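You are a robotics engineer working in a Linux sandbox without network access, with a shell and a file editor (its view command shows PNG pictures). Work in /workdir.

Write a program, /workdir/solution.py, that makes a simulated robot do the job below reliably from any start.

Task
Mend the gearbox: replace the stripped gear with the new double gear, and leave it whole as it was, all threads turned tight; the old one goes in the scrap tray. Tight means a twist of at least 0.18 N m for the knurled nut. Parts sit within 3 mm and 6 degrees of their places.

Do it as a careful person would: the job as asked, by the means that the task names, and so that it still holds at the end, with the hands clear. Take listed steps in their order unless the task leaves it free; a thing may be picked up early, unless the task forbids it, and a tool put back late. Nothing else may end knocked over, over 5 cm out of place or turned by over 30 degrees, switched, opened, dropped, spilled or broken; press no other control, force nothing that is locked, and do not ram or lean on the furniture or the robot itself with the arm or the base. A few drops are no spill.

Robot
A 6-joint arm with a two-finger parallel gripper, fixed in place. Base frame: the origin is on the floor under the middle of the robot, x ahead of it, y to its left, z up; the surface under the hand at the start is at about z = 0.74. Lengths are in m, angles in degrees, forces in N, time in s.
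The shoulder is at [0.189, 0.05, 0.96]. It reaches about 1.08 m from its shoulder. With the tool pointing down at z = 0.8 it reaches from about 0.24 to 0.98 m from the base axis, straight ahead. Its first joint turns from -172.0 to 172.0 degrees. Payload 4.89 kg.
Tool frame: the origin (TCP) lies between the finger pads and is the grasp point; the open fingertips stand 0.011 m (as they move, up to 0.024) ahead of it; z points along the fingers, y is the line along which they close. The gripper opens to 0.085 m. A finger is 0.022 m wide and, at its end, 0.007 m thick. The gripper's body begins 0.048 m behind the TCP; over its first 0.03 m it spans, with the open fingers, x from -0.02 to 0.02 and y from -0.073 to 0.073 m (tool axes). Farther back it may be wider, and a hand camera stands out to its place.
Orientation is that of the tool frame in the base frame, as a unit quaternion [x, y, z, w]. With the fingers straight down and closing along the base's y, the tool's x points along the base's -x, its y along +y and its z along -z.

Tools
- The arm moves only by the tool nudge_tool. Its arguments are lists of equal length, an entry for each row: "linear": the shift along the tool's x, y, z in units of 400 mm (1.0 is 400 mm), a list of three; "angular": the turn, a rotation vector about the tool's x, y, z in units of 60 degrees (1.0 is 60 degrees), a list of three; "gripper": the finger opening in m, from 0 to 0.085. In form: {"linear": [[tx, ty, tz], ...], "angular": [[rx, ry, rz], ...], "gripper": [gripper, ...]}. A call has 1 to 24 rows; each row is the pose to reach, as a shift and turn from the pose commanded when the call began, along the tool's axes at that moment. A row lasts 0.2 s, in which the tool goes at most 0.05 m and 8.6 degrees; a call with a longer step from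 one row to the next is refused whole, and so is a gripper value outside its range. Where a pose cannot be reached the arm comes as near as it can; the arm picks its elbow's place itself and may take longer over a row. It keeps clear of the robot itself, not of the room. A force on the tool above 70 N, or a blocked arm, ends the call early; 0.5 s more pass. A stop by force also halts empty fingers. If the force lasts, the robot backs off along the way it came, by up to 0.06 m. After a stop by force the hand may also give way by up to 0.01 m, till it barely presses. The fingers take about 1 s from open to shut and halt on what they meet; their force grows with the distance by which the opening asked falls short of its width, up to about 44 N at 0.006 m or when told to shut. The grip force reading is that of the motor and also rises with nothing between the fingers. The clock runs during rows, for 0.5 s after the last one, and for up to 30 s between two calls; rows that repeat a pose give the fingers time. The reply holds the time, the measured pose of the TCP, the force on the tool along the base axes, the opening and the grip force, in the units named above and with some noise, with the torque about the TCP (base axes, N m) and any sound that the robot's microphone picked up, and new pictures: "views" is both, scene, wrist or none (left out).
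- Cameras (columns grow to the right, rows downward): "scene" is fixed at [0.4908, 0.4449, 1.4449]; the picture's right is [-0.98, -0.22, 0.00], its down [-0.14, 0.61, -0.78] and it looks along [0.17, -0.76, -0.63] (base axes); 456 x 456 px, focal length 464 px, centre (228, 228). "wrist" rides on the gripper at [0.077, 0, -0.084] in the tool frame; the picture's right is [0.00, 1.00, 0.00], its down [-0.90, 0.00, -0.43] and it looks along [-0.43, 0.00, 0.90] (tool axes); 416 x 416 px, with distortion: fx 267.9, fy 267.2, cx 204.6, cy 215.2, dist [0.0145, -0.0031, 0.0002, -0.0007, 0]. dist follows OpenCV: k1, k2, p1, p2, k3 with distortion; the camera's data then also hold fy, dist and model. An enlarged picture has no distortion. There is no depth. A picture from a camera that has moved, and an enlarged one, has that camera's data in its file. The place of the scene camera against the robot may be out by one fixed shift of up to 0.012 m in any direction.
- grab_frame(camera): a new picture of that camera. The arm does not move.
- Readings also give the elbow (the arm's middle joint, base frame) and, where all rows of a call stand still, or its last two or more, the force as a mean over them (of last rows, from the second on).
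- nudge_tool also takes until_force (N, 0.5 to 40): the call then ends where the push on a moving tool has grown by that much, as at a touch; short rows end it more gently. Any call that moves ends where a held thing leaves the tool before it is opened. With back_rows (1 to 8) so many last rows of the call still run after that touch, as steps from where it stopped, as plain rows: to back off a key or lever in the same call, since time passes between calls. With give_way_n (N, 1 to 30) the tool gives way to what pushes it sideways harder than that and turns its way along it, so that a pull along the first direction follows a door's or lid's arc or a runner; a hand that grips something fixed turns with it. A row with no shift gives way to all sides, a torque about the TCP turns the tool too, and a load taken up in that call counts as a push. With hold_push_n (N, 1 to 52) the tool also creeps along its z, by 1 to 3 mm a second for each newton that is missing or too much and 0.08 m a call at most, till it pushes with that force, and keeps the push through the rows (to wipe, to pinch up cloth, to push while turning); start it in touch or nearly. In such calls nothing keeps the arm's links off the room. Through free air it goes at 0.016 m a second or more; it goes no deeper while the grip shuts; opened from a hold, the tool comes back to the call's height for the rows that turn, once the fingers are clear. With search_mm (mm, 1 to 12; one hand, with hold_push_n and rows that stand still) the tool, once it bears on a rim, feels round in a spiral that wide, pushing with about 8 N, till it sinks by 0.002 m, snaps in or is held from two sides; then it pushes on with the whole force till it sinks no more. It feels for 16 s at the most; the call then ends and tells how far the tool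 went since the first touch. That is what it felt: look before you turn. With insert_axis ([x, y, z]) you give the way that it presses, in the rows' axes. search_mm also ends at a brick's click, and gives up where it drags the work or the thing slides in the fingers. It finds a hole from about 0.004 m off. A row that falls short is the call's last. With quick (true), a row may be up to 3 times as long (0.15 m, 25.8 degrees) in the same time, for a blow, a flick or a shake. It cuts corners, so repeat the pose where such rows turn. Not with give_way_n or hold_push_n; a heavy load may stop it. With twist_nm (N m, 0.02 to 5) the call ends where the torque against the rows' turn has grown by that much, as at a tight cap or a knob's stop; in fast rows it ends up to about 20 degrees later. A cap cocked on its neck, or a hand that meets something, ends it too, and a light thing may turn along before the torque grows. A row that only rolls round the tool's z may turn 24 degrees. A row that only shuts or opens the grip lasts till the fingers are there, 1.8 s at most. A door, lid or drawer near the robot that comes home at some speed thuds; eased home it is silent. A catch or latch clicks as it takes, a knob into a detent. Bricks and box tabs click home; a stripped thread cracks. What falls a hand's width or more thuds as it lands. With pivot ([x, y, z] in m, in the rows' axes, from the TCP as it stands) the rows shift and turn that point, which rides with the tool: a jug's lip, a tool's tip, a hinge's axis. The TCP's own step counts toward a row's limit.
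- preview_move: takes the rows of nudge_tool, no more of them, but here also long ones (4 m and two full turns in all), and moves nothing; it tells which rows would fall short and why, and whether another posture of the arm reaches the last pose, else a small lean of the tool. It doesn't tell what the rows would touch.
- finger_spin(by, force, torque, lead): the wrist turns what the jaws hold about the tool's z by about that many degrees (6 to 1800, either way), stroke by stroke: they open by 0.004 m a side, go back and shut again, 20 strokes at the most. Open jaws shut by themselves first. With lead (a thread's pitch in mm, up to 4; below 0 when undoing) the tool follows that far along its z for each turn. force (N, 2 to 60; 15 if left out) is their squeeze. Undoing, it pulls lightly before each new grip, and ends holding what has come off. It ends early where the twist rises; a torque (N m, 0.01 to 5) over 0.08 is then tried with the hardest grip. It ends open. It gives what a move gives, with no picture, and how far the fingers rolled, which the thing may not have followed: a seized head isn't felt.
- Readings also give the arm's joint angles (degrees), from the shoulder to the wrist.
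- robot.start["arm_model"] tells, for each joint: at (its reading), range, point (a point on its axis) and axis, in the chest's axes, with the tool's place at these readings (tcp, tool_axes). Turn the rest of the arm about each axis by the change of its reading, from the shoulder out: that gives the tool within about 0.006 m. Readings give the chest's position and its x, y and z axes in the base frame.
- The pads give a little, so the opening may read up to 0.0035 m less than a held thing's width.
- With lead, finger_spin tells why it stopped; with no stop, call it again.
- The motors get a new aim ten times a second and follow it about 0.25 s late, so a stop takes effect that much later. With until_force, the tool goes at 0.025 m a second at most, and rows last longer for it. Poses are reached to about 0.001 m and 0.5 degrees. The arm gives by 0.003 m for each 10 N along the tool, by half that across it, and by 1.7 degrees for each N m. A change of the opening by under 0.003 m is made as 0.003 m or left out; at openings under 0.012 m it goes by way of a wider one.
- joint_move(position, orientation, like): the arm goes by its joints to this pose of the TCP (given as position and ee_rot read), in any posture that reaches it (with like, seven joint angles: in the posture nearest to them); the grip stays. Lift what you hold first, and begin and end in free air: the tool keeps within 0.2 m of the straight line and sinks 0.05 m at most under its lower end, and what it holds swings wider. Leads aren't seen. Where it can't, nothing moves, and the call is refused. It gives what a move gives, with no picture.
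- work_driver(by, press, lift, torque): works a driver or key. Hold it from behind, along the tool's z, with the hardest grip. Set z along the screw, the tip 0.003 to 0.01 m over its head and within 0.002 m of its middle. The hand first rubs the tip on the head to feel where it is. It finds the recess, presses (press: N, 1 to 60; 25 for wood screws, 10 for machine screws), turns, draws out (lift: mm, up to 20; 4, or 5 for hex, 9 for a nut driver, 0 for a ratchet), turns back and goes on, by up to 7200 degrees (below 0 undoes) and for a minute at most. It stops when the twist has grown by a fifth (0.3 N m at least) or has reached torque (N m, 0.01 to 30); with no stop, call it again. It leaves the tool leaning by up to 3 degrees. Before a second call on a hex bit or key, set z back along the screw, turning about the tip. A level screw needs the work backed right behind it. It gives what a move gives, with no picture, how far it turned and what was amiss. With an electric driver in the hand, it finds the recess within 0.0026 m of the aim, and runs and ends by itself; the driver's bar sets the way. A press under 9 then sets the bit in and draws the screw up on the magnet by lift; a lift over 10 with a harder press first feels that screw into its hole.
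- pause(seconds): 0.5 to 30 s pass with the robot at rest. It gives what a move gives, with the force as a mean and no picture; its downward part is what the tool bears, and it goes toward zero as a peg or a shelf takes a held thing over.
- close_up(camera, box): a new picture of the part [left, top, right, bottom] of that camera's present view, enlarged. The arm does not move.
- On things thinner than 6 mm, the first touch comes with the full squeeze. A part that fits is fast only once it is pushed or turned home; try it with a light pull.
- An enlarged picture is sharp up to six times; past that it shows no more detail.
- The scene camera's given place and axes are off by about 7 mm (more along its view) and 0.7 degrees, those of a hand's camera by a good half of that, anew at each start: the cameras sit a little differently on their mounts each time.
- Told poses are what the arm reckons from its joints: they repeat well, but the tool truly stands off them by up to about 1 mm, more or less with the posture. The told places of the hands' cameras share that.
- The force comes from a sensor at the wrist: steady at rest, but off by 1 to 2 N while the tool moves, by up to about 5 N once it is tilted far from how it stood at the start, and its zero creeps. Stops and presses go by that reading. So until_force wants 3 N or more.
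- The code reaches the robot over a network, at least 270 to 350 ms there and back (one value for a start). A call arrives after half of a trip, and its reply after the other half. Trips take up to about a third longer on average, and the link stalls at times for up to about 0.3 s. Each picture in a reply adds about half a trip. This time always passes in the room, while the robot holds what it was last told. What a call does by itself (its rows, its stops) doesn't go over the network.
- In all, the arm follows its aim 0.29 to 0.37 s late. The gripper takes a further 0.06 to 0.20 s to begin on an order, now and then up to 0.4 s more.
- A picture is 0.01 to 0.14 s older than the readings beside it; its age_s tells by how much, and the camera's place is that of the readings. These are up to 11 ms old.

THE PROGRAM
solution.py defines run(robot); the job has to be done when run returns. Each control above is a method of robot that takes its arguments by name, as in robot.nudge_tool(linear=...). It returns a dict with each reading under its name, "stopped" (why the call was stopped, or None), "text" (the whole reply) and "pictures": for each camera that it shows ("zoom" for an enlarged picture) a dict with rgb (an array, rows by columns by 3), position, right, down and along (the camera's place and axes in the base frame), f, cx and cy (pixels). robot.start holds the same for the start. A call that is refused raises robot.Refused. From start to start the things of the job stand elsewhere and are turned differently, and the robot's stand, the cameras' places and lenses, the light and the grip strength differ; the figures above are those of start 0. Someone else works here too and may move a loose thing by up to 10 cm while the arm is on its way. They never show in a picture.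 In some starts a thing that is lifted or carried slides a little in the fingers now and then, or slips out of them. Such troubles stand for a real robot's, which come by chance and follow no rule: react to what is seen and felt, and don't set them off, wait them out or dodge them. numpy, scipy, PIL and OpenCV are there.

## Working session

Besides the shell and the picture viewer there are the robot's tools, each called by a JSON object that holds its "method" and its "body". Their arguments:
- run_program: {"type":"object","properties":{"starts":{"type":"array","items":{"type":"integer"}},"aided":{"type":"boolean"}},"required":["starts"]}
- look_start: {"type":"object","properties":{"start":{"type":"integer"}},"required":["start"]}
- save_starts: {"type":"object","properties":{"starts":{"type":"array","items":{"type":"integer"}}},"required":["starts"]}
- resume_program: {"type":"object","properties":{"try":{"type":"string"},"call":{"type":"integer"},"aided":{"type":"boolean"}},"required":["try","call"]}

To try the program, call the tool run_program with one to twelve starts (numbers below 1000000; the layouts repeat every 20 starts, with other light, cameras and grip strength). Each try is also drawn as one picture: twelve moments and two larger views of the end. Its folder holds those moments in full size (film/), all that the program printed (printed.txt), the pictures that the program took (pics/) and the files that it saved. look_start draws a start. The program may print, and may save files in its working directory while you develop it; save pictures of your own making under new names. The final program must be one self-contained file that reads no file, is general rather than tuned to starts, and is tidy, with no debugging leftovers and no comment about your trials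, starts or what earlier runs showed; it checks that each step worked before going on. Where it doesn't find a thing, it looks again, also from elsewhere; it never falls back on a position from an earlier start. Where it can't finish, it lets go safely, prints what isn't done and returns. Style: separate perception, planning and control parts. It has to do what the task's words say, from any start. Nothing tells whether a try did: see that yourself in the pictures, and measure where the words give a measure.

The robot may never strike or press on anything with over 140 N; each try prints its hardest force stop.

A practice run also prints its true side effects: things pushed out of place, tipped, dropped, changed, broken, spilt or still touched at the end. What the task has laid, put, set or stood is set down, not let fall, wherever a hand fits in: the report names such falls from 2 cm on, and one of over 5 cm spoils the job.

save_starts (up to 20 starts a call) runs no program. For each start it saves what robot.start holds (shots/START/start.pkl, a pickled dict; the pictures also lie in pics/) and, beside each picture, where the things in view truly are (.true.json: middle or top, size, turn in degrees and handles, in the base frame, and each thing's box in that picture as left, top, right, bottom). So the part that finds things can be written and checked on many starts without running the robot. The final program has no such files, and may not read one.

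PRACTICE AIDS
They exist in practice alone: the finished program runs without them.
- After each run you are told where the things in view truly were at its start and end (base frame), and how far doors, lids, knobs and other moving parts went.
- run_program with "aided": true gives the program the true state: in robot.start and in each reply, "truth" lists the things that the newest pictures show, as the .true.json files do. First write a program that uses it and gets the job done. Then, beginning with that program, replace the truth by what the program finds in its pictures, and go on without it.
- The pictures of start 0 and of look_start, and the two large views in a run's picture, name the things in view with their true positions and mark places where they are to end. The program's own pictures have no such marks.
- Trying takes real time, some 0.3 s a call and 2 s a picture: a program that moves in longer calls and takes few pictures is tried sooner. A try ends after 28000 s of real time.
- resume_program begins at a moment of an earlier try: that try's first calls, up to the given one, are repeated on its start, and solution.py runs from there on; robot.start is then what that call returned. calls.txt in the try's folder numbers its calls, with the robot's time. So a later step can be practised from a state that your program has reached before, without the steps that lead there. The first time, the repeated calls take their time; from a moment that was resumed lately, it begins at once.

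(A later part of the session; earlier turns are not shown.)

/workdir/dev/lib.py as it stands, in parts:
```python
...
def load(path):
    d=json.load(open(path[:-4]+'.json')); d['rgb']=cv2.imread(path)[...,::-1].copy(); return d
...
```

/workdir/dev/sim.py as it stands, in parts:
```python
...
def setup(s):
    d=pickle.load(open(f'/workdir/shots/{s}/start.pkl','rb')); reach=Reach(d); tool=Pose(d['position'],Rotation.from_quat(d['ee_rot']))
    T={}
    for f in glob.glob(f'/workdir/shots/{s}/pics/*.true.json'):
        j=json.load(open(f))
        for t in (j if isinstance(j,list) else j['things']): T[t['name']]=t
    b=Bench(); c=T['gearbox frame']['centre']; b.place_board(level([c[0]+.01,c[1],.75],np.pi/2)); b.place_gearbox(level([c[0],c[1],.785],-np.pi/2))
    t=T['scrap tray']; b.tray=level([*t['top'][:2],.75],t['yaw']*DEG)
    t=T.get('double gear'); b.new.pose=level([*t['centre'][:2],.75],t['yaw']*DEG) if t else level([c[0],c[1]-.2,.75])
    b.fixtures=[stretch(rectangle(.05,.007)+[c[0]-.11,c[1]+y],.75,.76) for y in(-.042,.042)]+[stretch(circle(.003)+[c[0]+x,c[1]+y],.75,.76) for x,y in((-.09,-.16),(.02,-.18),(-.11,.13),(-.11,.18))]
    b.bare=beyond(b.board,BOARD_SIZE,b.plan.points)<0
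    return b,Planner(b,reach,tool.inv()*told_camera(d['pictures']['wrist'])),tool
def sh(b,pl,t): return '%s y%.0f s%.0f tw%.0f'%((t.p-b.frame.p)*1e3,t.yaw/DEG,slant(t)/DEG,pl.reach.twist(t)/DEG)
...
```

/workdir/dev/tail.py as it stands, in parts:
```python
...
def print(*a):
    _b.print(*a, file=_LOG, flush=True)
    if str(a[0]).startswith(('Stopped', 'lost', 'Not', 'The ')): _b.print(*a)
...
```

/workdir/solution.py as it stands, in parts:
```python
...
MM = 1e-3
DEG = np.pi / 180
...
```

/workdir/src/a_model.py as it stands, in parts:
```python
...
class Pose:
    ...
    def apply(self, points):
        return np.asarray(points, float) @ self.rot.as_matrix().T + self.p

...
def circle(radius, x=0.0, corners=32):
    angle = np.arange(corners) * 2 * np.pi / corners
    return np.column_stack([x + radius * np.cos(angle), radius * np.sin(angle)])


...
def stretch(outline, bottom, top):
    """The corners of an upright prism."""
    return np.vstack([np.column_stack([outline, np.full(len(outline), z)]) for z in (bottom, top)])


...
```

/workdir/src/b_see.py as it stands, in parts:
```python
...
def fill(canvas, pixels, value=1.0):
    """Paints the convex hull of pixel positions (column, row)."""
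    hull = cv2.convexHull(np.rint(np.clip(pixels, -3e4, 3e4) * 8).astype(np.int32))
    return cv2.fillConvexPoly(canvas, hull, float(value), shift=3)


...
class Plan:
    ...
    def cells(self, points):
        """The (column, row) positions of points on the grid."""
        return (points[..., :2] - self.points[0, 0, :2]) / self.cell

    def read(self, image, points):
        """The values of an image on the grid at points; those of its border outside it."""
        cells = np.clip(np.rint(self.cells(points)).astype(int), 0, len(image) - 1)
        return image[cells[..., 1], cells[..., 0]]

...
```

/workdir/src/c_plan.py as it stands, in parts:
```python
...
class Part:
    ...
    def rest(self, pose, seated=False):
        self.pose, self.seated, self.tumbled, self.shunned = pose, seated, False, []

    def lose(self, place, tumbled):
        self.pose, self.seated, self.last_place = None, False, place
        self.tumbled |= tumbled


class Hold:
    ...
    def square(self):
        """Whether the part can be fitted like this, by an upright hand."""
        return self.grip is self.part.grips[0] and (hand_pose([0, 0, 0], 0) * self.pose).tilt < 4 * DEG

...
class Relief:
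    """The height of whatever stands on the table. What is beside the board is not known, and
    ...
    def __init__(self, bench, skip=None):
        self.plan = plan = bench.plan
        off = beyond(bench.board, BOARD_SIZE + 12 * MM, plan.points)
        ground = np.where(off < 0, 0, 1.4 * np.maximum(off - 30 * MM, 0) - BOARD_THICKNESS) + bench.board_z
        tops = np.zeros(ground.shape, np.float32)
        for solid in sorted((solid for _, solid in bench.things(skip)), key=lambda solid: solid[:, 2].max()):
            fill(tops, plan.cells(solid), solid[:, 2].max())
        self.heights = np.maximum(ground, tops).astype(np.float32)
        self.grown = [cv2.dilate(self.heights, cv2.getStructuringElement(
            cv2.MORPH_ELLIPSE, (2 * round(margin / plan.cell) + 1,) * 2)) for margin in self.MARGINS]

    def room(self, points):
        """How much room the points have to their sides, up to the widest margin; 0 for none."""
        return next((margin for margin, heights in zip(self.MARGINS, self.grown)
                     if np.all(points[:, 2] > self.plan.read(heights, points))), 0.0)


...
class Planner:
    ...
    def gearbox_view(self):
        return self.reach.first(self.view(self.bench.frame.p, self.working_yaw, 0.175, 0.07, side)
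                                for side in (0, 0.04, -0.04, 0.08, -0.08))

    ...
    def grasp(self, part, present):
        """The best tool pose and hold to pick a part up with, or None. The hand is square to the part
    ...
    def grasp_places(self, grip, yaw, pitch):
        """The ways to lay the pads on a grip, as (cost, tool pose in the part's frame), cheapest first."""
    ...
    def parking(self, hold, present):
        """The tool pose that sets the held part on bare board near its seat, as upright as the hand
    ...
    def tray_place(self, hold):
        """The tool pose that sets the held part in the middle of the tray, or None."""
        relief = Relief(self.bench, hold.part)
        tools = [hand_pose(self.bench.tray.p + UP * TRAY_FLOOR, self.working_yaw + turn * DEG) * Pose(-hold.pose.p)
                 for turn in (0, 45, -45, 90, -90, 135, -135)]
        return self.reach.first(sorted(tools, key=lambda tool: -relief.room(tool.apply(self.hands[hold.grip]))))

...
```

```bash
cd /workdir && cat src/e_job.py
```

```text
# ======================================================================================
# The job
# ======================================================================================

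TRIES = 12                  # attempts at one step
TIGHTENING_TORQUE = 0.3     # N m


class Job:
    """Works through the steps. Before each attempt at one it takes stock of where everything is,
    and a step counts as done only when that shows it."""

    def __init__(self, robot):
        reach = Reach(robot.start)
        self.refused = robot.Refused
        self.arm = Arm(robot, reach)
        self.eyes = Eyes(robot, self.arm)
        self.bench = bench = Bench()
        self.planner = Planner(bench, reach, self.eyes.camera)
        self.hold = None            # the part in the hand
        self.close_view = None      # the latest picture of the gearbox
        self.measured = self.stock_taken = False

        def off(name, part):
            return f"take off {name}", lambda: not bench.at_gearbox(part), lambda: self.take_off(part)

        def on(name, part):
            return f"fit {name}", lambda: part.seated, lambda: self.put_on(part)

        self.steps = [
            off("the first nut", bench.nuts[0]),
            off("the second nut", bench.nuts[1]),
            off("the bridge", bench.bridge),
            off("the output gear", bench.output),
            ("put the stripped gear in the scrap tray", self.is_scrapped, self.scrap),
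            on("the new gear", bench.new),
            on("the output gear", bench.output),
            on("the bridge", bench.bridge),
            on("and tighten the first nut", bench.nuts[1]),
            on("and tighten the second nut", bench.nuts[0]),
        ]

    def work(self):
        while self.steps:
            name, done, attempt = self.steps[0]
            self.persist(done, attempt)
            print(f"Done: {name}.")
            self.steps.pop(0)

    def persist(self, done, attempt):
        for tries_left in reversed(range(TRIES + 1)):
            try:
                if not self.stock_taken:
                    self.take_stock()
                if done():
                    return
                if tries_left:
                    self.stock_taken = False
                    attempt()
            except (Setback, self.refused) as setback:
                print(f"Setback: {setback}.")
        raise Trouble("too many attempts have failed")

    def withdraw(self):
        """Sets down whatever is held, and takes the hand up and away."""
        arm = self.arm
        with contextlib.suppress(Trouble, self.refused):
            self.empty_hand()
        with contextlib.suppress(Trouble, self.refused):
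            if arm.held_width:
                arm.feel(arm.aim.at_height(self.bench.board_z), 3 * MM)
                self.let_go(arm.opening)
        with contextlib.suppress(Trouble, self.refused):
            arm.move(self.planner.within_reach(arm.aim.at_height(max(arm.aim.p[2], self.bench.safe_z + 0.12))))

    # ---- getting about

    def go(self, target, opening=None):
        """Moves to a pose over everything on the board, and feels its way down to it.
        The fingers change their opening only once the hand is up."""
        arm = self.arm
        *waypoints, last = self.planner.route(arm.aim, target, self.hold)
        for pose in waypoints:
            if not pose.is_near(arm.aim, 3 * MM, 2 * DEG):
                arm.move(pose)
        arm.grip = opening or arm.grip
        arm.move(last)
        if opening:
            arm.set_fingers(opening)
        if not last.is_near(target, 0.5 * MM, 1 * DEG) and arm.feel(target, 5 * MM, 8.0):
            arm.move(last)
            raise Setback("something is in the way")

    def look_from(self, view, points=None):
        self.go(view, FULL_OPENING)
        return self.eyes.look(points)

    # ---- finding out where things are

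    def take_stock(self):
        self.empty_hand()
        if not self.measured:
            self.measure()
        self.sight_gearbox()
        bench, picture = self.bench, self.survey()
        for part in bench.parts:
            if part.pose and not part.seated and not self.is_there(part, picture):
                part.lose(part.pose.p, tumbled=False)
        for part in bench.parts:
            if part.pose is None:
                self.find(part)
        bench.fixtures = bench.fixtures or find_fixtures(picture, bench.board, bench.things())
        self.stock_taken = True

    def survey(self):
        """Looks at the whole board, for the tray and the bare places."""
        bench = self.bench
        for view in self.planner.board_views():
            picture = self.look_from(view)
            if bench.bare is None:
                board, whole = find_board(picture, bench.board_z)
                bench.place_board(board if whole else bench.board)
            bench.bare = bench.plan.lay(picture, TEAL.mask(picture)) > 0.8
            bench.tray = find_tray(picture, bench.board, bench.tray)
            if bench.tray:
                return picture
        raise Trouble("the scrap tray is not to be seen")

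    def find_board(self):
        """Finds the board with the scene camera, or else by looking round, and sets the colours by it."""
        bench, planner = self.bench, self.planner
        board, _ = find_board(self.eyes.scene(), bench.board_z)
        for azimuth in np.array([-40, -10, 20, 50, -70]) * DEG:
            target = planner.reach.base * [1, 1, 0] + 0.65 * heading(azimuth) + UP * bench.board_z
            view = None if board else planner.overview(target, azimuth + np.pi, 0.45)
            if view:
                board, _ = find_board(self.look_from(view), bench.board_z)
        for _ in range(4 if board else 0):
            bench.place_board(board)
            for view in itertools.islice(planner.board_views(), 1):
                picture = self.look_from(view)
                seen, whole = find_board(picture, bench.board_z)
                board = seen or board
                if whole:
                    bench.place_board(board)
                    self.eyes.gains *= white_balance(picture, board)
                    return
        raise Trouble("the project board is not to be seen")

    def find_gearbox(self):
        bench = self.bench
        for view in self.planner.board_views():
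            picture = self.look_from(view)
            frame = find_gearbox(picture, bench.board)
            if frame and self.measured:
                frame = level(frame.p, bench.frame.yaw + wrap(frame.yaw - bench.frame.yaw, np.pi))
            elif frame:
                frame = face_output_gear(picture, frame)
            if frame:
                return bench.place_gearbox(frame)
        raise Trouble("the gearbox is not to be seen")

    def measure(self):
        """Calibrates the hand camera on the gearbox's plate, whose height it feels by a touch on the bridge."""
        bench, arm, planner = self.bench, self.arm, self.planner
        self.find_board()
        self.find_gearbox()
        around = PLATE_SHAPE.surroundings(bench.frame, 18 * MM)
        pictures = [self.look_from(view, around) for view in planner.calibration_views()]
        if len(pictures) < 3:
            raise Trouble("the gearbox is out of reach")
        _, frame, agreement = calibrate(pictures, bench.frame)
        if agreement < 0.6:
            raise Setback("the pictures of the gearbox do not agree")
        top = frame.apply([-35 * MM, 0, BRIDGE_SEAT[2] + BRIDGE_SHAPE.height])
        touch = backed_off(hand_pose(top, planner.working_yaw), fingertip(13 * MM))
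        self.go(touch.raised(22 * MM), 13 * MM)
        met = arm.feel(touch.raised(-10 * MM), 1.5 * MM, 3.0)
        rise = arm.pose.p[2] - touch.p[2]
        arm.move(touch.raised(35 * MM))
        if not met or abs(rise) > 7 * MM:
            raise Setback("the bridge is not where it was seen")
        bench.board_z += rise
        bench.place_board(bench.board)
        self.eyes.mount, frame, _ = calibrate(pictures, frame.raised(rise))
        bench.place_gearbox(frame)
        self.sight_gearbox()
        if not frame.is_near(bench.frame, 3 * MM, 2 * DEG):
            raise Setback("the gearbox has been moved")
        self.measured = True

    def sight_gearbox(self):
        """Measures the gearbox's pose from close by; if it is not plainly there, seeks it first."""
        bench = self.bench
        for least in (0.85, GOOD_FIT):
            view = self.planner.gearbox_view()
            if view is None:
                raise Trouble("the gearbox is out of reach")
            self.close_view = self.look_from(view, PLATE_SHAPE.surroundings(bench.frame, 12 * MM))
            frame, agreement = fit_flat(self.close_view, PLATE_SHAPE, METAL, bench.frame, 10 * MM,
                                        gearbox_works(bench.frame))
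            if agreement > least:
                return bench.place_gearbox(frame)
            self.find_gearbox()
        raise Setback("the gearbox could not be measured")

    def evidence(self, part, picture):
        bench = self.bench
        return evidence(picture, part.colour, bench.board, bench.things(part), bench.board_z + 12 * MM)

    def is_there(self, part, picture):
        return shows(picture, self.evidence(part, picture), part.shape, part.pose)

    def is_home(self, part):
        """Whether the picture of the gearbox shows a gear or the bridge on its seat."""
        seat = self.bench.seat(part)
        above = [solid for _, solid in self.bench.things(part) if solid[:, 2].max() > seat.p[2] + 4 * MM]
        colour = ANY_SHADE if part.colour is METAL else part.colour
        pose, agreement = fit_flat(self.close_view, part.shape, colour, seat, 4 * MM, above, holes=False)
        return agreement > GOOD_FIT and apart(pose.p, seat.p) < 1.5 * MM

    def small_teeth(self):
        """The direction of a tooth of the double gear's small wheel, in the gearbox."""
        return tooth_phase(self.close_view, BRIGHT, self.bench.frame.apply(DOUBLE_SEAT + UP * DOUBLE_SHAPE.height))

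    def find(self, part):
        """Looks for a part on its seat, flat on the board, and any way up anywhere."""
        bench, last = self.bench, part.last_place
        near_gearbox = last is not None and beyond(bench.frame, PLATE_SIZE, last) < 30 * MM
        if near_gearbox and part not in bench.nuts and self.is_home(part):
            return part.rest(bench.seat(part), seated=True)
        for view in self.planner.board_views():
            picture = self.look_from(view)
            signs = self.evidence(part, picture)
            if not part.tumbled:
                for pose in find_footprints(picture, part.shape, signs > 0, bench.board_z, bench.board.p, 0.36):
                    if beyond(bench.board, BOARD_SIZE, pose.p) < 0 < beyond(bench.frame, PLATE_SIZE, pose.p):
                        return part.rest(pose)
            points = bench.likely_places(picture, find_blobs(picture, signs, part.shape, bench.board_z), last)
            for point in points[:3] + ([last * [1, 1, 0] + UP * bench.plate_z] if near_gearbox else []):
                if self.inspect(part, point):
                    return
        raise Trouble(f"the {part.name} is not to be seen")

    def inspect(self, part, point):
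        """Looks at a point from several sides; tells whether that showed how the part lies there."""
        bench = self.bench
        around = stretch(circle(part.shape.radius + 25 * MM), -15 * MM, 25 * MM) + point
        pictures = [self.look_from(view, around) for view in self.planner.inspection_views(point)]
        pose = len(pictures) > 1 and locate(pictures, part.shape, part.colour, bench.board, bench.things(part), point)
        if pose:
            bench.settle(part, pose)
        return bool(pose)

    def check_grip(self):
        """Measures how the part sits in the fingers; tells whether the picture showed that well."""
        hold, tool = self.hold, self.arm.pose
        guess, shape, colour = tool * hold.pose, hold.part.shape, hold.part.colour
        if colour is METAL and beyond(self.bench.frame, PLATE_SIZE, guess.p) < 0:
            colour = ANY_SHADE
        pose = measure_held(self.eyes.look(shape.surroundings(guess, 8 * MM)), shape, colour, guess)
        if pose:
            hold.pose = tool.inv() * pose
        return bool(pose)

    # ---- taking hold and letting go

    def pick_up(self, part):
        """Takes a part from where it is and lifts it; a nut on a stud is unscrewed for that."""
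        arm = self.arm
        tool, hold = self.aim_at(part)
        if arm.feel(tool, 3 * MM, 5.0):
            part.shunned.append(tool.yaw)
            arm.move(backed_off(tool, HOVER))
            raise Setback(f"the fingers met something at the {part.name}")
        pose, threaded = part.pose, self.bench.on_stud(part)
        part.lose(pose.p, tumbled=part.seated)
        if not (self.unscrew(hold.grip.width) if threaded else arm.close_on(hold.grip.width)):
            part.tumbled = True
            self.let_go(hold.grip.width)
            raise Setback(f"the {part.name} did not come into the grip")
        if not threaded:
            hold.pose = arm.pose.inv() * pose
            hold.pose.p[1] = hold.pose.p[1] - hold.pose.apply(UP * hold.grip.low)[1]
        self.hold = hold
        self.lift()

    def aim_at(self, part):
        """Plans a grasp and goes to just short of it; a part that lies flat is measured from there."""
        if part.seated and part.shape is DOUBLE_SHAPE:
            part.pose = level(part.pose.p, self.small_teeth())
        hover = None
        while True:
            grasp = self.planner.grasp(part, self.arm.aim)
            if grasp is None:
                raise Trouble(f"the {part.name} lies where the hand cannot grip it")
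            measured = hover is not None
            hover = backed_off(grasp[0], HOVER)
            self.go(hover, grasp[1].grip.width + JAW_ROOM)
            if measured or not self.bench.lies_flat(part):
                return grasp
            picture = self.eyes.look(part.shape.surroundings(part.pose, 20 * MM))
            pose = measure_flat(picture, part.shape, part.colour, part.pose.p)
            if pose is None:
                part.lose(part.pose.p, tumbled=self.is_there(part, picture))
                raise Setback(f"the {part.name} does not lie where it did")
            part.pose = pose

    def unscrew(self, width):
        """Undoes the nut between the fingers; tells whether it has come off and is held."""
        for _ in range(NUT_TURNS):
            self.arm.spin(-2, 1.0, width)
            if "come off" in self.arm.stopped or "nothing" in self.arm.stopped:
                return self.arm.held_width is not None
        return False

    def lift(self):
        """Raises the held part clear of the pins, without lifting the gearbox with it."""
        arm, bench, hold = self.arm, self.bench, self.hold
        corners = hold.corners(arm.aim)
        z = arm.aim.p[2] + 25 * MM
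        if beyond(bench.frame, PLATE_SIZE, corners).min() < 0:
            z = arm.aim.p[2] + bench.plate_z + STUD_TOP + 6 * MM - corners[:, 2].min()
        for _ in range(4):
            if arm.aim.p[2] > z - 1 * MM or not arm.feel(arm.aim.at_height(z), 2.5 * MM, 7.0, give_way_n=3):
                return
        hold.part.lose(corners.mean(axis=0), tumbled=True)
        self.let_go(hold.grip.width)
        raise Setback(f"the {hold.part.name} sticks")

    def let_go(self, width):
        self.hold = None
        self.arm.set_fingers(min(width + JAW_ROOM, FULL_OPENING))
        self.arm.move(backed_off(self.arm.aim, HOVER))

    def set_down(self, tool):
        """Lowers the held part till it touches, and lets go if that is at about the tool pose given."""
        arm, bench, hold = self.arm, self.bench, self.hold
        self.go(tool.raised(40 * MM))
        met = arm.feel(tool.raised(12 * MM), 4 * MM) or arm.feel(tool.raised(-9 * MM), 1.5 * MM)
        pose = arm.pose * hold.pose
        if not met or arm.pose.p[2] - tool.p[2] > 7 * MM:
            bench.bare &= np.linalg.norm(bench.plan.points[..., :2] - pose.p[:2], axis=-1) > 30 * MM
            arm.move(tool.raised(40 * MM))
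            raise Setback(f"the {hold.part.name} found no level place")
        if pose.tilt > 10 * DEG or (hold.part.tumbled and not hold.square):
            hold.part.lose(pose.p, tumbled=True)
        else:
            hold.part.rest(level(pose.p, pose.yaw))
            hold.part.pose = hold.part.pose.at_height(bench.floor(hold.part))
        self.let_go(hold.grip.width)

    def empty_hand(self):
        """Sets the held part down on bare board, or takes note that it has slipped out."""
        if self.hold and not self.arm.held_width:
            self.hold.part.lose((self.arm.pose * self.hold.pose).p, tumbled=True)
            self.hold = None
        if self.hold:
            tool = self.planner.parking(self.hold, self.arm.aim)
            if tool is None:
                raise Trouble(f"there is no free place for the {self.hold.part.name}")
            self.set_down(tool)

    # ---- taking apart

    def take_off(self, part):
        self.pick_up(part)
        self.empty_hand()

    def scrap(self):
        self.pick_up(self.bench.old)
        if not self.hold.square:
            return self.empty_hand()
        tool = self.planner.tray_place(self.hold)
        if tool is None:
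            raise Trouble("the scrap tray is out of reach")
        self.set_down(tool)

    def is_scrapped(self):
        """Whether the stripped gear is in the tray: set down there, unless it can no longer be gripped."""
        old = self.bench.old
        return self.bench.in_tray(old) and not (old.tumbled and self.planner.grasp(old, self.arm.aim))

    # ---- putting together

    def put_on(self, part):
        """Picks a part up and fits it. One that is not held squarely is set down for a new grip."""
        bench = self.bench
        mate_phase = None
        if part is bench.new:
            mate_phase = tooth_phase(self.close_view, BRASS, bench.frame.apply(PINION_TOP))
        elif part is bench.output:
            mate_phase = self.small_teeth()
        self.pick_up(part)
        if self.hold.square and self.check_grip() and self.hold.square:
            self.go(self.planner.seating(self.hold, mate_phase).raised(part.entry + 9 * MM))
            self.check_grip()
            if self.hold.square:
                fasten = self.screw_on if part in bench.nuts else self.slide_on
                return fasten(part, self.planner.seating(self.hold, mate_phase))
        self.empty_hand()

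    def slide_on(self, part, tool):
        """Lowers the held part over its pin and onto its seat."""
        arm = self.arm
        self.go(tool.raised(part.entry + 8 * MM))
        gap = np.inf
        for attempt in range(8):
            met = arm.feel(arm.aim.at_height(tool.p[2] - 4 * MM), 1.5 * MM, 7.0, give_way_n=2)
            gap, before = arm.pose.p[2] - tool.p[2], gap
            if not met or gap > part.entry + 3 * MM:
                break
            if gap < 2.5 * MM:
                if before - gap > 0.7 * MM and attempt < 7:
                    continue
                part.lose(self.bench.seat(part).p, tumbled=True)
                return self.let_go(self.hold.grip.width)
            if before - gap > 1 * MM:
                continue
            if gap > part.entry - 3 * MM or part.shape.oblong:
                arm.search()
            else:
                arm.move(arm.aim.raised(2.5 * MM))
                arm.twirl(self.bench.seat(part).p, 0.35 * BIG_PITCH, push=False)
        self.lift()
        raise Setback(f"the {part.name} does not go down on its seat")

    def screw_on(self, nut, tool):
        """Starts the held nut on its stud; once a light pull shows that its thread has caught, turns it tight."""
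        arm = self.arm
        self.go(tool.raised(nut.entry + 6 * MM))
        for attempt in range(4):
            met = arm.feel(arm.aim.at_height(tool.p[2] + nut.entry - 7 * MM), 1 * MM, 4.0, give_way_n=2)
            gap = arm.pose.p[2] - tool.p[2]
            if not met or gap > nut.entry + 4 * MM:
                break
            if gap > nut.entry or attempt % 2:
                arm.search()
            axis = (arm.pose * self.hold.pose).p
            arm.twirl(axis, -100 * DEG)
            if arm.feel(arm.aim.raised(4 * MM), 1 * MM, 3.5):
                return self.tighten(nut, axis)
            arm.twirl(axis, 100 * DEG, push=False)
        self.lift()
        raise Setback("the nut's thread does not catch")

    def tighten(self, nut, axis):
        """Runs a started nut down its thread. It is tight if it takes the torque at the thread's end."""
        arm, seat, grip = self.arm, self.bench.seat(nut), self.hold.grip
        self.hold = None
        nut.lose(seat.p, tumbled=True)
        arm.set_fingers(grip.width + JAW_ROOM)
        turns, ending = 0.0, ""
        for _ in range(NUT_TURNS):
            tips = seat.p[2] + max(NUT_TURNS - turns, 0) * THREAD_PITCH_MM * MM + grip.tips
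            arm.move(backed_off(hand_pose([*axis[:2], tips], arm.aim.yaw), fingertip(grip.width)))
            turns += arm.spin(2, TIGHTENING_TORQUE, grip.width)
            axis, ending = arm.pose.p, arm.stopped
            if "torque asked for" in ending or "nothing" in ending:
                break
        tight = "torque asked for" in ending and turns > NUT_TURNS - 1.5
        if tight:
            nut.rest(seat, seated=True)
        self.let_go(grip.width)
        if not tight:
            raise Setback("the nut did not run down its thread")


def run(robot):
    job = Job(robot)
    try:
        job.work()
    except Trouble as trouble:
        print(f"Stopped: {trouble}. Not done: " + "; ".join(name for name, _, _ in job.steps) + ".")
    finally:
        job.withdraw()
```

```bash
cd /workdir && python3 - <<'E'
import json,glob
for s in range(20):
    T={}
    for f in glob.glob(f'/workdir/shots/{s}/pics/*.true.json'):
        j=json.load(open(f))
        for t in (j if isinstance(j,list) else j['things']): T[t['name']]=t
    print(s,{k:(v.get('centre') or v.get('top')) for k,v in T.items() if k in('gearbox frame','bearing bridge','double gear','scrap tray','project board') or 'board' in k})
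print(list(T))
E
grep -h "fingers rolled\|rolled" runs/014_start1/log.txt | head -5; grep -h "rolled" runs/014_start1/calls.txt | head -3
```

```text
0 {'double gear': [0.574, -0.567, 0.76], 'bearing bridge': [0.585, -0.35, 0.814], 'scrap tray': [0.61, -0.145, 0.754], 'gearbox frame': [0.585, -0.35, 0.788], 'gearbox project board': [0.595, -0.35, 0.749]}
1 {'double gear': [0.458, -0.804, 0.76], 'bearing bridge': [0.435, -0.55, 0.814], 'scrap tray': [0.46, -0.345, 0.754]}
2 {'double gear': [0.683, -0.711, 0.76], 'bearing bridge': [0.635, -0.5, 0.814], 'scrap tray': [0.66, -0.295, 0.763], 'gearbox frame': [0.635, -0.5, 0.788], 'gearbox project board': [0.645, -0.5, 0.749]}
3 {'double gear': [0.724, -0.556, 0.76], 'bearing bridge': [0.635, -0.4, 0.814], 'scrap tray': [0.66, -0.195, 0.763]}
4 {'double gear': [0.63, -0.648, 0.76], 'bearing bridge': [0.635, -0.4, 0.814], 'scrap tray': [0.66, -0.195, 0.754]}
5 {'double gear': [0.55, -0.819, 0.76], 'bearing bridge': [0.535, -0.55, 0.814], 'scrap tray': [0.49, -0.388, 0.754]}
6 {'double gear': [0.622, -0.724, 0.76], 'bearing bridge': [0.635, -0.55, 0.814], 'scrap tray': [0.66, -0.345, 0.754], 'gearbox frame': [0.635, -0.55, 0.788]}
7 {'double gear': [0.451, -0.777, 0.76], 'bearing bridge': [0.435, -0.5, 0.814], 'scrap tray': [0.46, -0.295, 0.763], 'gearbox frame': [0.435, -0.5, 0.788]}
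8 {'double gear': [0.715, -0.778, 0.76], 'bearing bridge': [0.635, -0.55, 0.814], 'scrap tray': [0.614, -0.385, 0.754]}
9 {'double gear': [0.387, -0.708, 0.76], 'bearing bridge': [0.435, -0.5, 0.814], 'scrap tray': [0.46, -0.295, 0.763], 'gearbox frame': [0.435, -0.5, 0.788], 'gearbox project board': [0.445, -0.5, 0.749]}
10 {'double gear': [0.6, -0.542, 0.76], 'bearing bridge': [0.535, -0.35, 0.814], 'scrap tray': [0.56, -0.145, 0.754]}
11 {'double gear': [0.692, -0.683, 0.76], 'bearing bridge': [0.585, -0.5, 0.814], 'scrap tray': [0.61, -0.295, 0.754]}
12 {'double gear': [0.573, -0.6, 0.76], 'bearing bridge': [0.635, -0.4, 0.814], 'scrap tray': [0.66, -0.195, 0.763], 'gearbox frame': [0.635, -0.4, 0.788], 'gearbox project board': [0.645, -0.4, 0.749]}
13 {'double gear': [0.555, -0.647, 0.761], 'bearing bridge': [0.635, -0.45, 0.814], 'scrap tray': [0.66, -0.245, 0.754]}
14 {'double gear': [0.497, -0.517, 0.76], 'bearing bridge': [0.535, -0.35, 0.814], 'scrap tray': [0.56, -0.145, 0.754], 'gearbox frame': [0.535, -0.35, 0.788], 'gearbox project board': [0.545, -0.35, 0.749]}
15 {'double gear': [0.609, -0.543, 0.76], 'bearing bridge': [0.585, -0.4, 0.814], 'scrap tray': [0.572, -0.233, 0.763]}
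16 {'double gear': [0.678, -0.579, 0.76], 'bearing bridge': [0.585, -0.45, 0.814], 'scrap tray': [0.61, -0.245, 0.763]}
17 {'double gear': [0.533, -0.642, 0.76], 'bearing bridge': [0.485, -0.4, 0.814], 'scrap tray': [0.51, -0.195, 0.763], 'gearbox frame': [0.485, -0.4, 0.788], 'gearbox project board': [0.495, -0.4, 0.749]}
18 {'double gear': [0.475, -0.572, 0.76], 'bearing bridge': [0.485, -0.4, 0.814], 'scrap tray': [0.51, -0.195, 0.754]}
19 {'double gear': [0.554, -0.694, 0.76], 'bearing bridge': [0.435, -0.55, 0.814], 'scrap tray': [0.46, -0.345, 0.763], 'gearbox frame': [0.435, -0.55, 0.788], 'gearbox project board': [0.445, -0.55, 0.749]}
['double gear', 'output gear', 'bearing bridge', 'knurled nut', 'stripped gear', 'scrap tray', 'motor pinion', 'gearbox frame', 'gearbox project board']
   #23 t126 finge {'by': -720, 'force': 30, 'torque': 1.0, 'lead': -1.0} -> [ 434.9 -623.7  849.4] yaw89.8 F[0.39 0.09 0.33] Tz0.00 o38.9 fingers rolled: -720.0 | strokes: 6
   #24 t194 finge {'by': -720, 'force': 30, 'torque': 1.0, 'lead': -1.0} -> [ 434.8 -622.8  852.5] yaw89.8 F[0.01 0.26 0.6 ] Tz-0.01 o38.9 fingers rolled: -720.0 | strokes: 6
   #25 t263 finge {'by': -720, 'force': 30, 'torque': 1.0, 'lead': -1.0} -> [ 434.8 -623.1  854.4] yaw89.7 F[ 0.23 -0.33  0.53] Tz0.00 o38.9 fingers rolled: -720.0 | strokes: 6
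   #26 t273 finge {'by': -720, 'force': 30, 'torque': 1.0, 'lead': -1.0} -> [ 434.9 -623.   860. ] yaw-100.3 F[ 0.3 -0.5  0.2] Tz-0.03 o25.9 fingers rolled: -170.0 | strokes: 2 | stopped: it has come off its thread and is still held
   #42 t366 finge {'by': -720, 'force': 30, 'torque': 1.0, 'lead': -1.0} -> [ 435.  -476.4  848. ] yaw-90.3 F[ 0.31 -0.76  0.41] Tz-0.01 o38.9 fingers rolled: -720.0 | strokes: 5
```

```bash
cd /workdir && sed -i "s/T\['gearbox frame'\]\['centre'\]/T['bearing bridge']['centre']/" dev/sim.py && python3 - <<'E'
exec(open('/workdir/dev/sim.py').read().split("if __name__")[0])
b,pl,now=setup(0)
for p in (*b.nuts,b.bridge): p.lose(None,False)
relief=Relief(b,b.output)
grip=b.output.grips[0]
for yaw in np.arange(0,180,30)*DEG:
    out=[]
    for extra,on in pl.grasp_places(grip,yaw,0.)[:60]:
        tool=b.output.pose*on
        if abs(on.p[0])+abs(on.p[1])<1e-6: out.append('%.1f:%.1f/%.1f'%(on.p[2]*1e3,extra,1e3*relief.room(tool.apply(pl.hands[grip]))))
    print(yaw/DEG,out)
E
```

```text
0.0 ['35.0:0.0/1.5', '36.5:0.2/1.5', '38.0:0.3/1.5', '39.5:0.5/1.5', '41.0:0.6/1.5', '42.5:1.3/1.5', '44.0:1.9/8.0']
29.999999999999996 ['35.0:0.0/1.5', '36.5:0.2/1.5', '38.0:0.3/1.5', '39.5:0.5/1.5', '41.0:0.6/1.5', '42.5:1.3/1.5', '44.0:1.9/8.0']
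59.99999999999999 ['35.0:0.0/3.0', '36.5:0.2/3.0', '38.0:0.3/3.0', '39.5:0.5/3.0', '41.0:0.6/3.0', '42.5:1.3/3.0', '44.0:1.9/8.0']
90.0 ['35.0:0.0/1.5', '36.5:0.2/1.5', '38.0:0.3/1.5', '39.5:0.5/1.5', '41.0:0.6/1.5', '42.5:1.3/1.5', '44.0:1.9/8.0']
119.99999999999999 ['35.0:0.0/3.0', '36.5:0.2/3.0', '38.0:0.3/3.0', '39.5:0.5/3.0', '41.0:0.6/3.0', '42.5:1.3/3.0', '44.0:1.9/8.0']
150.0 ['35.0:0.0/1.5', '36.5:0.2/1.5', '38.0:0.3/1.5', '39.5:0.5/1.5', '41.0:0.6/1.5', '42.5:1.3/1.5', '44.0:1.9/8.0']
```

```bash
cd /workdir && python3 - <<'E'
import re
p='src/c_plan.py'; s=open(p).read()
s=s.replace("""            fill(tops, plan.cells(solid), solid[:, 2].max())
        self.heights""","""            fill(tops, plan.cells(solid), solid[:, 2].max())
        if skip is not None and skip.seated:    # its own pin is inside it
            fill(tops, plan.cells(skip.pose.apply(stretch(circle(5 * MM), 0, 0))), skip.pose.p[2])
        self.heights""")
open(p,'w').write(s)
E
time python3 dev/sim.py 0 8 2 5
```

```text
start 0 [ 585. -350.  785.] setup 0.2 5 4 4 1228
  off knurled nut [  0.  -73.   59.5] y90 s0 tw-51 True [-0.  -0.  26.5] -> [  -5.  -132.    -8.4] y90 s0 tw-47 0.1 0.5
  off knurled nut [ 0.  73.  59.5] y90 s0 tw-62 True [-0.  -0.  26.5] -> [94.  66.  -8.4] y150 s0 tw-5 0.1 0.4
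  off bearing bridge [ 0.   0.  49.6] y90 s0 tw-56 True [-0.  -0.  24.6] -> [103.  -60.  -10.3] y90 s0 tw-57 0.1 0.4
  off output gear [  0.  -32.6  48. ] y90 s0 tw-54 True [-0. -0. 35.] -> [ -86.  -105.     0.1] y120 s0 tw-14 0.2 0.3
  off stripped gear [ 0.   3.7 36.3] y90 s0 tw-57 True [-0.  -0.  33.3] -> [ 25.  205.    2.3] y90 s0 tw-75 0.2 0.0
  on  new double gear [ -11.  -217.    -1.7] y99 s0 tw-33 True [ 0.  -0.  33.3] -> [ 0.   3.7 36.3] y87 s0 tw-59 True 0.2 0.0
  on  output gear [ -86.  -105.     0.1] y90 s0 tw-44 True [-0. -0. 35.] -> [  0.  -32.6  48. ] y88 s0 tw-56 True 0.2 0.0
  on  bearing bridge [103.  -60.  -10.3] y90 s0 tw-57 True [-0.  -0.  24.6] -> [ 0.   0.  49.6] y90 s0 tw-56 True 0.1 0.0
  on  knurled nut [94.  66.  -8.4] y90 s0 tw-65 True [-0.  -0.  26.5] -> [ 0.  73.  59.5] y85 s0 tw-67 True 0.1 0.0
  on  knurled nut [  -5.  -132.    -8.4] y90 s0 tw-47 True [-0.  -0.  26.5] -> [  0.  -73.   59.5] y90 s0 tw-51 True 0.1 0.0
start 8 [ 635. -550.  785.] setup 0.2 5 4 4 1228
  off knurled nut [  0.  -73.   59.5] y90 s0 tw-43 True [-0.  -0.  26.5] -> [  -5.  -132.    -8.4] y90 s0 tw-40 0.2 0.5
  off knurled nut [ 0.  73.  59.5] y90 s0 tw-50 True [-0.  -0.  26.5] -> [94.  75.  -8.4] y150 s0 tw5 0.2 0.4
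  off bearing bridge [ 0.   0.  49.6] y90 s0 tw-46 True [-0.  -0.  24.6] -> [103.  -24.  -10.3] y120 s0 tw-20 0.1 0.4
  off output gear [  0.  -32.6  48. ] y90 s0 tw-45 True [-0. -0. 35.] -> [ -86.  -105.     0.1] y90 s0 tw-37 0.2 0.4
  off stripped gear [ 0.   3.7 36.3] y90 s0 tw-46 True [-0.  -0.  33.3] -> [-21.  165.    2.3] y90 s0 tw-55 0.2 0.0
  on  new double gear [  79.  -226.4    1.6] y122 s28 tw-8 False [15.6 -0.  33.2] -> [-77.    3.    1.7] y150 s28 tw18 True 2.1 0.7
  on  new double gear [-75.4   2.1  -1.6] y150 s0 tw18 True [-0.  -0.  33.3] -> [ 0.   3.7 36.3] y96 s0 tw-41 True 0.3 0.0
  on  output gear [ -86.  -105.     0.1] y90 s0 tw-37 True [-0. -0. 35.] -> [  0.  -32.6  48. ] y90 s0 tw-45 True 0.3 0.0
  on  bearing bridge [103.  -24.  -10.3] y120 s0 tw-20 True [-0.  -0.  24.6] -> [ 0.   0.  49.6] y90 s0 tw-46 True 0.1 0.0
  on  knurled nut [94.  75.  -8.4] y90 s0 tw-55 True [-0.  -0.  26.5] -> [ 0.  73.  59.5] y85 s0 tw-55 True 0.1 0.0
  on  knurled nut [  -5.  -132.    -8.4] y90 s0 tw-40 True [-0.  -0.  26.5] -> [  0.  -73.   59.5] y90 s0 tw-43 True 0.1 0.0Traceback (most recent call last):
  File "/workdir/dev/sim.py", line 20, in <module>
    t0=time.time(); b,pl,now=setup(s); print('start',s,b.frame.p*1e3,'setup %.1f'%(time.time()-t0),len(pl.calibration_views()),len(list(pl.board_views())),len(pl.inspection_views(b.new.pose.p)),len(pl.open_hand))
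                             ~~~~~^^^
  File "/workdir/dev/sim.py", line 12, in setup
    t=T['scrap tray']; b.tray=level([*t['top'][:2],.75],t['yaw']*DEG)
                                      ~^^^^^^^
KeyError: 'top'

real	0m11.333s
user	0m10.802s
sys	0m0.440s
```

```bash
cd /workdir && sed -i "s/level(\[\*t\['top'\]\[:2\],.75\]/level([*(t.get('top') or t['centre'])[:2],.75]/" dev/sim.py && (python3 dev/sim.py 1 2 3 4 5 6 7 9 10 > /tmp/s1.txt 2>&1 & python3 dev/sim.py 11 12 13 14 15 16 17 18 19 > /tmp/s2.txt 2>&1; wait); cat /tmp/s1.txt /tmp/s2.txt | grep -v "off knurled\|on  knurled\|on  output\|off output\|off stripped" | cut -c1-150
```

```text
start 1 [ 435. -550.  785.] setup 0.3 5 4 4 1228
  off bearing bridge [ 0.   0.  49.6] y90 s0 tw-34 True [-0.  -0.  24.6] -> [103.  -60.  -10.3] y90 s0 tw-38 0.1 0.4
  on  new double gear [  23.  -254.    -1.7] y90 s0 tw-26 True [-0.  -0.  33.3] -> [ 0.   3.7 36.3] y96 s0 tw-29 True 0.2 0.0
  on  bearing bridge [103.  -60.  -10.3] y90 s0 tw-38 True [-0.  -0.  24.6] -> [ 0.   0.  49.6] y90 s0 tw-34 True 0.1 0.0
start 2 [ 635. -500.  785.] setup 0.2 5 4 4 1228
  off bearing bridge [ 0.   0.  49.6] y90 s0 tw-49 True [-0.  -0.  24.6] -> [103.  -51.  -10.3] y90 s0 tw-51 0.1 0.4
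  on  new double gear [  46.4 -208.6   -0.4] y124 s8 tw-7 False [ 1.9 -0.  34.7] -> [-86.    3.   -0.3] y120 s8 tw-15 True 0.5 0.8
  on  new double gear [-84.6   0.5  -1.6] y84 s0 tw-50 True [-0.  -0.  33.3] -> [ 0.   3.7 36.3] y96 s0 tw-44 True 0.2 0.0
  on  bearing bridge [103.  -51.  -10.3] y90 s0 tw-51 True [-0.  -0.  24.6] -> [ 0.   0.  49.6] y90 s0 tw-49 True 0.1 0.0
start 3 [ 635. -400.  785.] setup 0.2 5 4 4 1228
  off bearing bridge [ 0.   0.  49.6] y90 s0 tw-55 True [-0.  -0.  24.6] -> [103.  -33.  -10.3] y120 s0 tw-27 0.1 0.4
  on  new double gear [  89.  -156.    -1.7] y101 s0 tw-39 True [ 0.  -0.  33.3] -> [ 0.   3.7 36.3] y93 s0 tw-53 True 0.2 0.0
  on  bearing bridge [103.  -33.  -10.3] y120 s0 tw-27 True [-0.  -0.  24.6] -> [ 0.   0.  49.6] y90 s0 tw-55 True 0.1 0.0
start 4 [ 635. -400.  785.] setup 0.2 5 4 4 1228
  off bearing bridge [ 0.   0.  49.6] y90 s0 tw-55 True [-0.  -0.  24.6] -> [103.  -60.  -10.3] y90 s0 tw-56 0.1 0.3
  on  new double gear [  -5.  -248.    -1.7] y86 s0 tw-45 True [-0.  -0.  33.3] -> [ 0.   3.7 36.3] y93 s0 tw-53 True 0.2 0.0
  on  bearing bridge [103.  -60.  -10.3] y90 s0 tw-56 True [-0.  -0.  24.6] -> [ 0.   0.  49.6] y90 s0 tw-55 True 0.1 0.0
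start 5 [ 535. -550.  785.] setup 0.2 5 4 4 1228
  off bearing bridge [ 0.   0.  49.6] y90 s0 tw-41 True [-0.  -0.  24.6] -> [103.   -6.  -10.3] y90 s0 tw-46 0.1 0.4
  on  new double gear [  15.  -270.5    0.6] y90 s12 tw-31 False [ 8.9 -0.  34.5] -> [  67.  -141.     0.7] y120 s12 tw-8 True 0.7 0.8
  on  new double gear [  66.2 -139.7   -1.6] y84 s0 tw-44 True [-0.  -0.  33.3] -> [ 0.   3.7 36.3] y96 s0 tw-35 True 0.2 0.0
  on  bearing bridge [103.   -6.  -10.3] y90 s0 tw-46 True [-0.  -0.  24.6] -> [ 0.   0.  49.6] y90 s0 tw-41 True 0.1 0.0
start 6 [ 635. -550.  785.] setup 0.3 5 4 4 1228
  off bearing bridge [ 0.   0.  49.6] y90 s0 tw-46 True [-0.  -0.  24.6] -> [103.  -24.  -10.3] y120 s0 tw-20 0.1 0.4
Traceback (most recent call last):
  File "/workdir/dev/sim.py", line 23, in <module>
    park=pl.tray_place(hold) if part is b.old else pl.parking(hold,tool); part.rest(park*hold.pose)
                                                                                    ~~~~^~~~~~~~~~
TypeError: unsupported operand type(s) for *: 'NoneType' and 'Pose'
start 11 [ 585. -500.  785.] setup 0.3 5 4 4 1228
  off bearing bridge [ 0.   0.  49.6] y90 s0 tw-46 True [-0.  -0.  24.6] -> [103.  -42.  -10.3] y90 s0 tw-49 0.1 0.4
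  on  new double gear [ 106.3 -181.7   -0.2] y118 s4 tw-15 True [ 1.  -0.  34.8] -> [-0.1  2.7 37.8] y85 s0 tw-52 True 0.4 0.0
  on  bearing bridge [103.  -42.  -10.3] y90 s0 tw-49 True [-0.  -0.  24.6] -> [ 0.   0.  49.6] y90 s0 tw-46 True 0.1 0.0
start 12 [ 635. -400.  785.] setup 0.2 5 4 4 1228
  off bearing bridge [ 0.   0.  49.6] y90 s0 tw-55 True [-0.  -0.  24.6] -> [103.  -60.  -10.3] y90 s0 tw-56 0.1 0.4
  on  new double gear [ -62.  -200.    -1.7] y109 s0 tw-22 True [-0.  -0.  33.3] -> [ 0.   3.7 36.3] y90 s0 tw-55 True 0.2 0.0
  on  bearing bridge [103.  -60.  -10.3] y90 s0 tw-56 True [-0.  -0.  24.6] -> [ 0.   0.  49.6] y90 s0 tw-55 True 0.1 0.0
start 13 [ 635. -450.  785.] setup 0.2 5 4 4 1228
  off bearing bridge [ 0.   0.  49.6] y90 s0 tw-52 True [-0.  -0.  24.6] -> [103.  -60.  -10.3] y90 s0 tw-53 0.1 0.3
  on  new double gear [ -80.  -197.    -1.7] y111 s0 tw-16 True [ 0.  -0.  33.3] -> [ 0.   3.7 36.3] y87 s0 tw-55 True 0.2 0.0
  on  bearing bridge [103.  -60.  -10.3] y90 s0 tw-53 True [-0.  -0.  24.6] -> [ 0.   0.  49.6] y90 s0 tw-52 True 0.1 0.0
start 14 [ 535. -350.  785.] setup 0.2 5 4 4 1228
  off bearing bridge [ 0.   0.  49.6] y90 s0 tw-54 True [-0.  -0.  24.6] -> [103.  -60.  -10.3] y90 s0 tw-55 0.1 0.3
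  on  new double gear [ -38.  -167.    -1.7] y115 s0 tw-15 True [-0.  -0.  33.3] -> [ 0.   3.7 36.3] y96 s0 tw-48 True 0.2 0.0
  on  bearing bridge [103.  -60.  -10.3] y90 s0 tw-55 True [-0.  -0.  24.6] -> [ 0.   0.  49.6] y90 s0 tw-54 True 0.1 0.0
start 15 [ 585. -400.  785.] setup 0.2 5 4 4 1228
  off bearing bridge [ 0.   0.  49.6] y90 s0 tw-53 True [-0.  -0.  24.6] -> [-104.   -15.   -10.3] y90 s0 tw-45 0.1 0.4
  on  new double gear [  24.  -143.    -1.7] y102 s0 tw-33 True [ 0.  -0.  33.3] -> [ 0.   3.7 36.3] y84 s0 tw-59 True 0.2 0.0
  on  bearing bridge [-104.   -15.   -10.3] y90 s0 tw-45 True [-0.  -0.  24.6] -> [ 0.   0.  49.6] y90 s0 tw-53 True 0.1 0.0
start 16 [ 585. -450.  785.] setup 0.2 5 4 4 1228
  off bearing bridge [ 0.   0.  49.6] y90 s0 tw-49 True [-0.  -0.  24.6] -> [103.  -24.  -10.3] y120 s0 tw-23 0.1 0.4
  on  new double gear [  93.  -129.    -1.7] y108 s0 tw-29 True [ 0.  -0.  33.3] -> [ 0.   3.7 36.3] y84 s0 tw-55 True 0.2 0.0
  on  bearing bridge [103.  -24.  -10.3] y120 s0 tw-23 True [-0.  -0.  24.6] -> [ 0.   0.  49.6] y90 s0 tw-49 True 0.1 0.0
start 17 [ 485. -400.  785.] setup 0.2 5 4 4 1228
  off bearing bridge [ 0.   0.  49.6] y90 s0 tw-47 True [-0.  -0.  24.6] -> [103.  -51.  -10.3] y90 s0 tw-50 0.1 0.4
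  on  new double gear [  48.  -242.    -1.7] y95 s0 tw-31 True [-0.  -0.  33.3] -> [ 0.   3.7 36.3] y90 s0 tw-47 True 0.2 0.0
  on  bearing bridge [103.  -51.  -10.3] y90 s0 tw-50 True [-0.  -0.  24.6] -> [ 0.   0.  49.6] y90 s0 tw-47 True 0.1 0.0
start 18 [ 485. -400.  785.] setup 0.3 5 4 4 1228
  off bearing bridge [ 0.   0.  49.6] y90 s0 tw-47 True [-0.  -0.  24.6] -> [112.  -51.  -10.3] y90 s0 tw-50 0.1 0.4
  on  new double gear [ -10.  -172.    -0.2] y103 s0 tw-23 True [-0.  -0.  34.8] -> [ 0.   3.7 37.8] y90 s0 tw-47 True 0.2 0.0
  on  bearing bridge [112.  -51.  -10.3] y90 s0 tw-50 True [-0.  -0.  24.6] -> [ 0.   0.  49.6] y90 s0 tw-47 True 0.1 0.0
start 19 [ 435. -550.  785.] setup 0.3 5 4 4 1228
  off bearing bridge [ 0.   0.  49.6] y90 s0 tw-34 True [-0.  -0.  24.6] -> [103.   -6.  -10.3] y120 s0 tw-11 0.1 0.4
  on  new double gear [ 119.  -144.    -1.7] y87 s0 tw-38 True [-0.  -0.  33.3] -> [ 0.   3.7 36.3] y96 s0 tw-29 True 0.2 0.0
  on  bearing bridge [103.   -6.  -10.3] y120 s0 tw-11 True [-0.  -0.  24.6] -> [ 0.   0.  49.6] y90 s0 tw-34 True 0.1 0.0
```

```bash
cd /workdir && sed -i 's/(hand_pose(\[0, 0, 0\], 0) \* self.pose).tilt < 4 \* DEG/(hand_pose([0, 0, 0], 0) * self.pose).tilt < 3.5 * DEG/' src/c_plan.py && grep -n "3.5 \* DEG" src/c_plan.py; grep -A8 "start 6" /tmp/s1.txt | head -8; python3 - <<'E'
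exec(open('/workdir/dev/sim.py').read().split("if __name__")[0])
b,pl,now=setup(6)
print(b.tray.p,b.tray.yaw/DEG,b.new.pose.p)
for part in [*b.nuts,b.bridge,b.output,b.old]:
    now=pl.gearbox_view(); tool,hold=pl.grasp(part,now); part.lose(None,False)
    park=pl.tray_place(hold) if part is b.old else pl.parking(hold,tool)
    print(part.name, park and sh(b,pl,park))
    if park is None: break
    part.rest(park*hold.pose)
relief=Relief(b,part)
bare = b.bare & (np.abs(relief.heights - b.board_z) < 1 * MM)
cv2.imwrite('/workdir/dev/m.png',(bare*255).astype(np.uint8))
E
```

```text
59:        return self.grip is self.part.grips[0] and (hand_pose([0, 0, 0], 0) * self.pose).tilt < 3.5 * DEG
start 6 [ 635. -550.  785.] setup 0.3 5 4 4 1228
  off knurled nut [  0.  -73.   59.5] y90 s0 tw-43 True [-0.  -0.  26.5] -> [ -86.  -105.    -8.4] y60 s0 tw-67 0.1 0.5
  off knurled nut [ 0.  73.  59.5] y90 s0 tw-50 True [-0.  -0.  26.5] -> [94.  75.  -8.4] y150 s0 tw5 0.1 0.4
  off bearing bridge [ 0.   0.  49.6] y90 s0 tw-46 True [-0.  -0.  24.6] -> [103.  -24.  -10.3] y120 s0 tw-20 0.1 0.4
Traceback (most recent call last):
  File "/workdir/dev/sim.py", line 23, in <module>
    park=pl.tray_place(hold) if part is b.old else pl.parking(hold,tool); part.rest(park*hold.pose)
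                                                                                    ~~~~^~~~~~~~~~
[ 0.7 -0.3  0.8] -89.99999999999999 [ 0.6 -0.7  0.8]
knurled nut [ -86.  -105.    -8.4] y60 s0 tw-67
knurled nut [94.  75.  -8.4] y150 s0 tw5
bearing bridge [103.  -24.  -10.3] y120 s0 tw-20
output gear None
```

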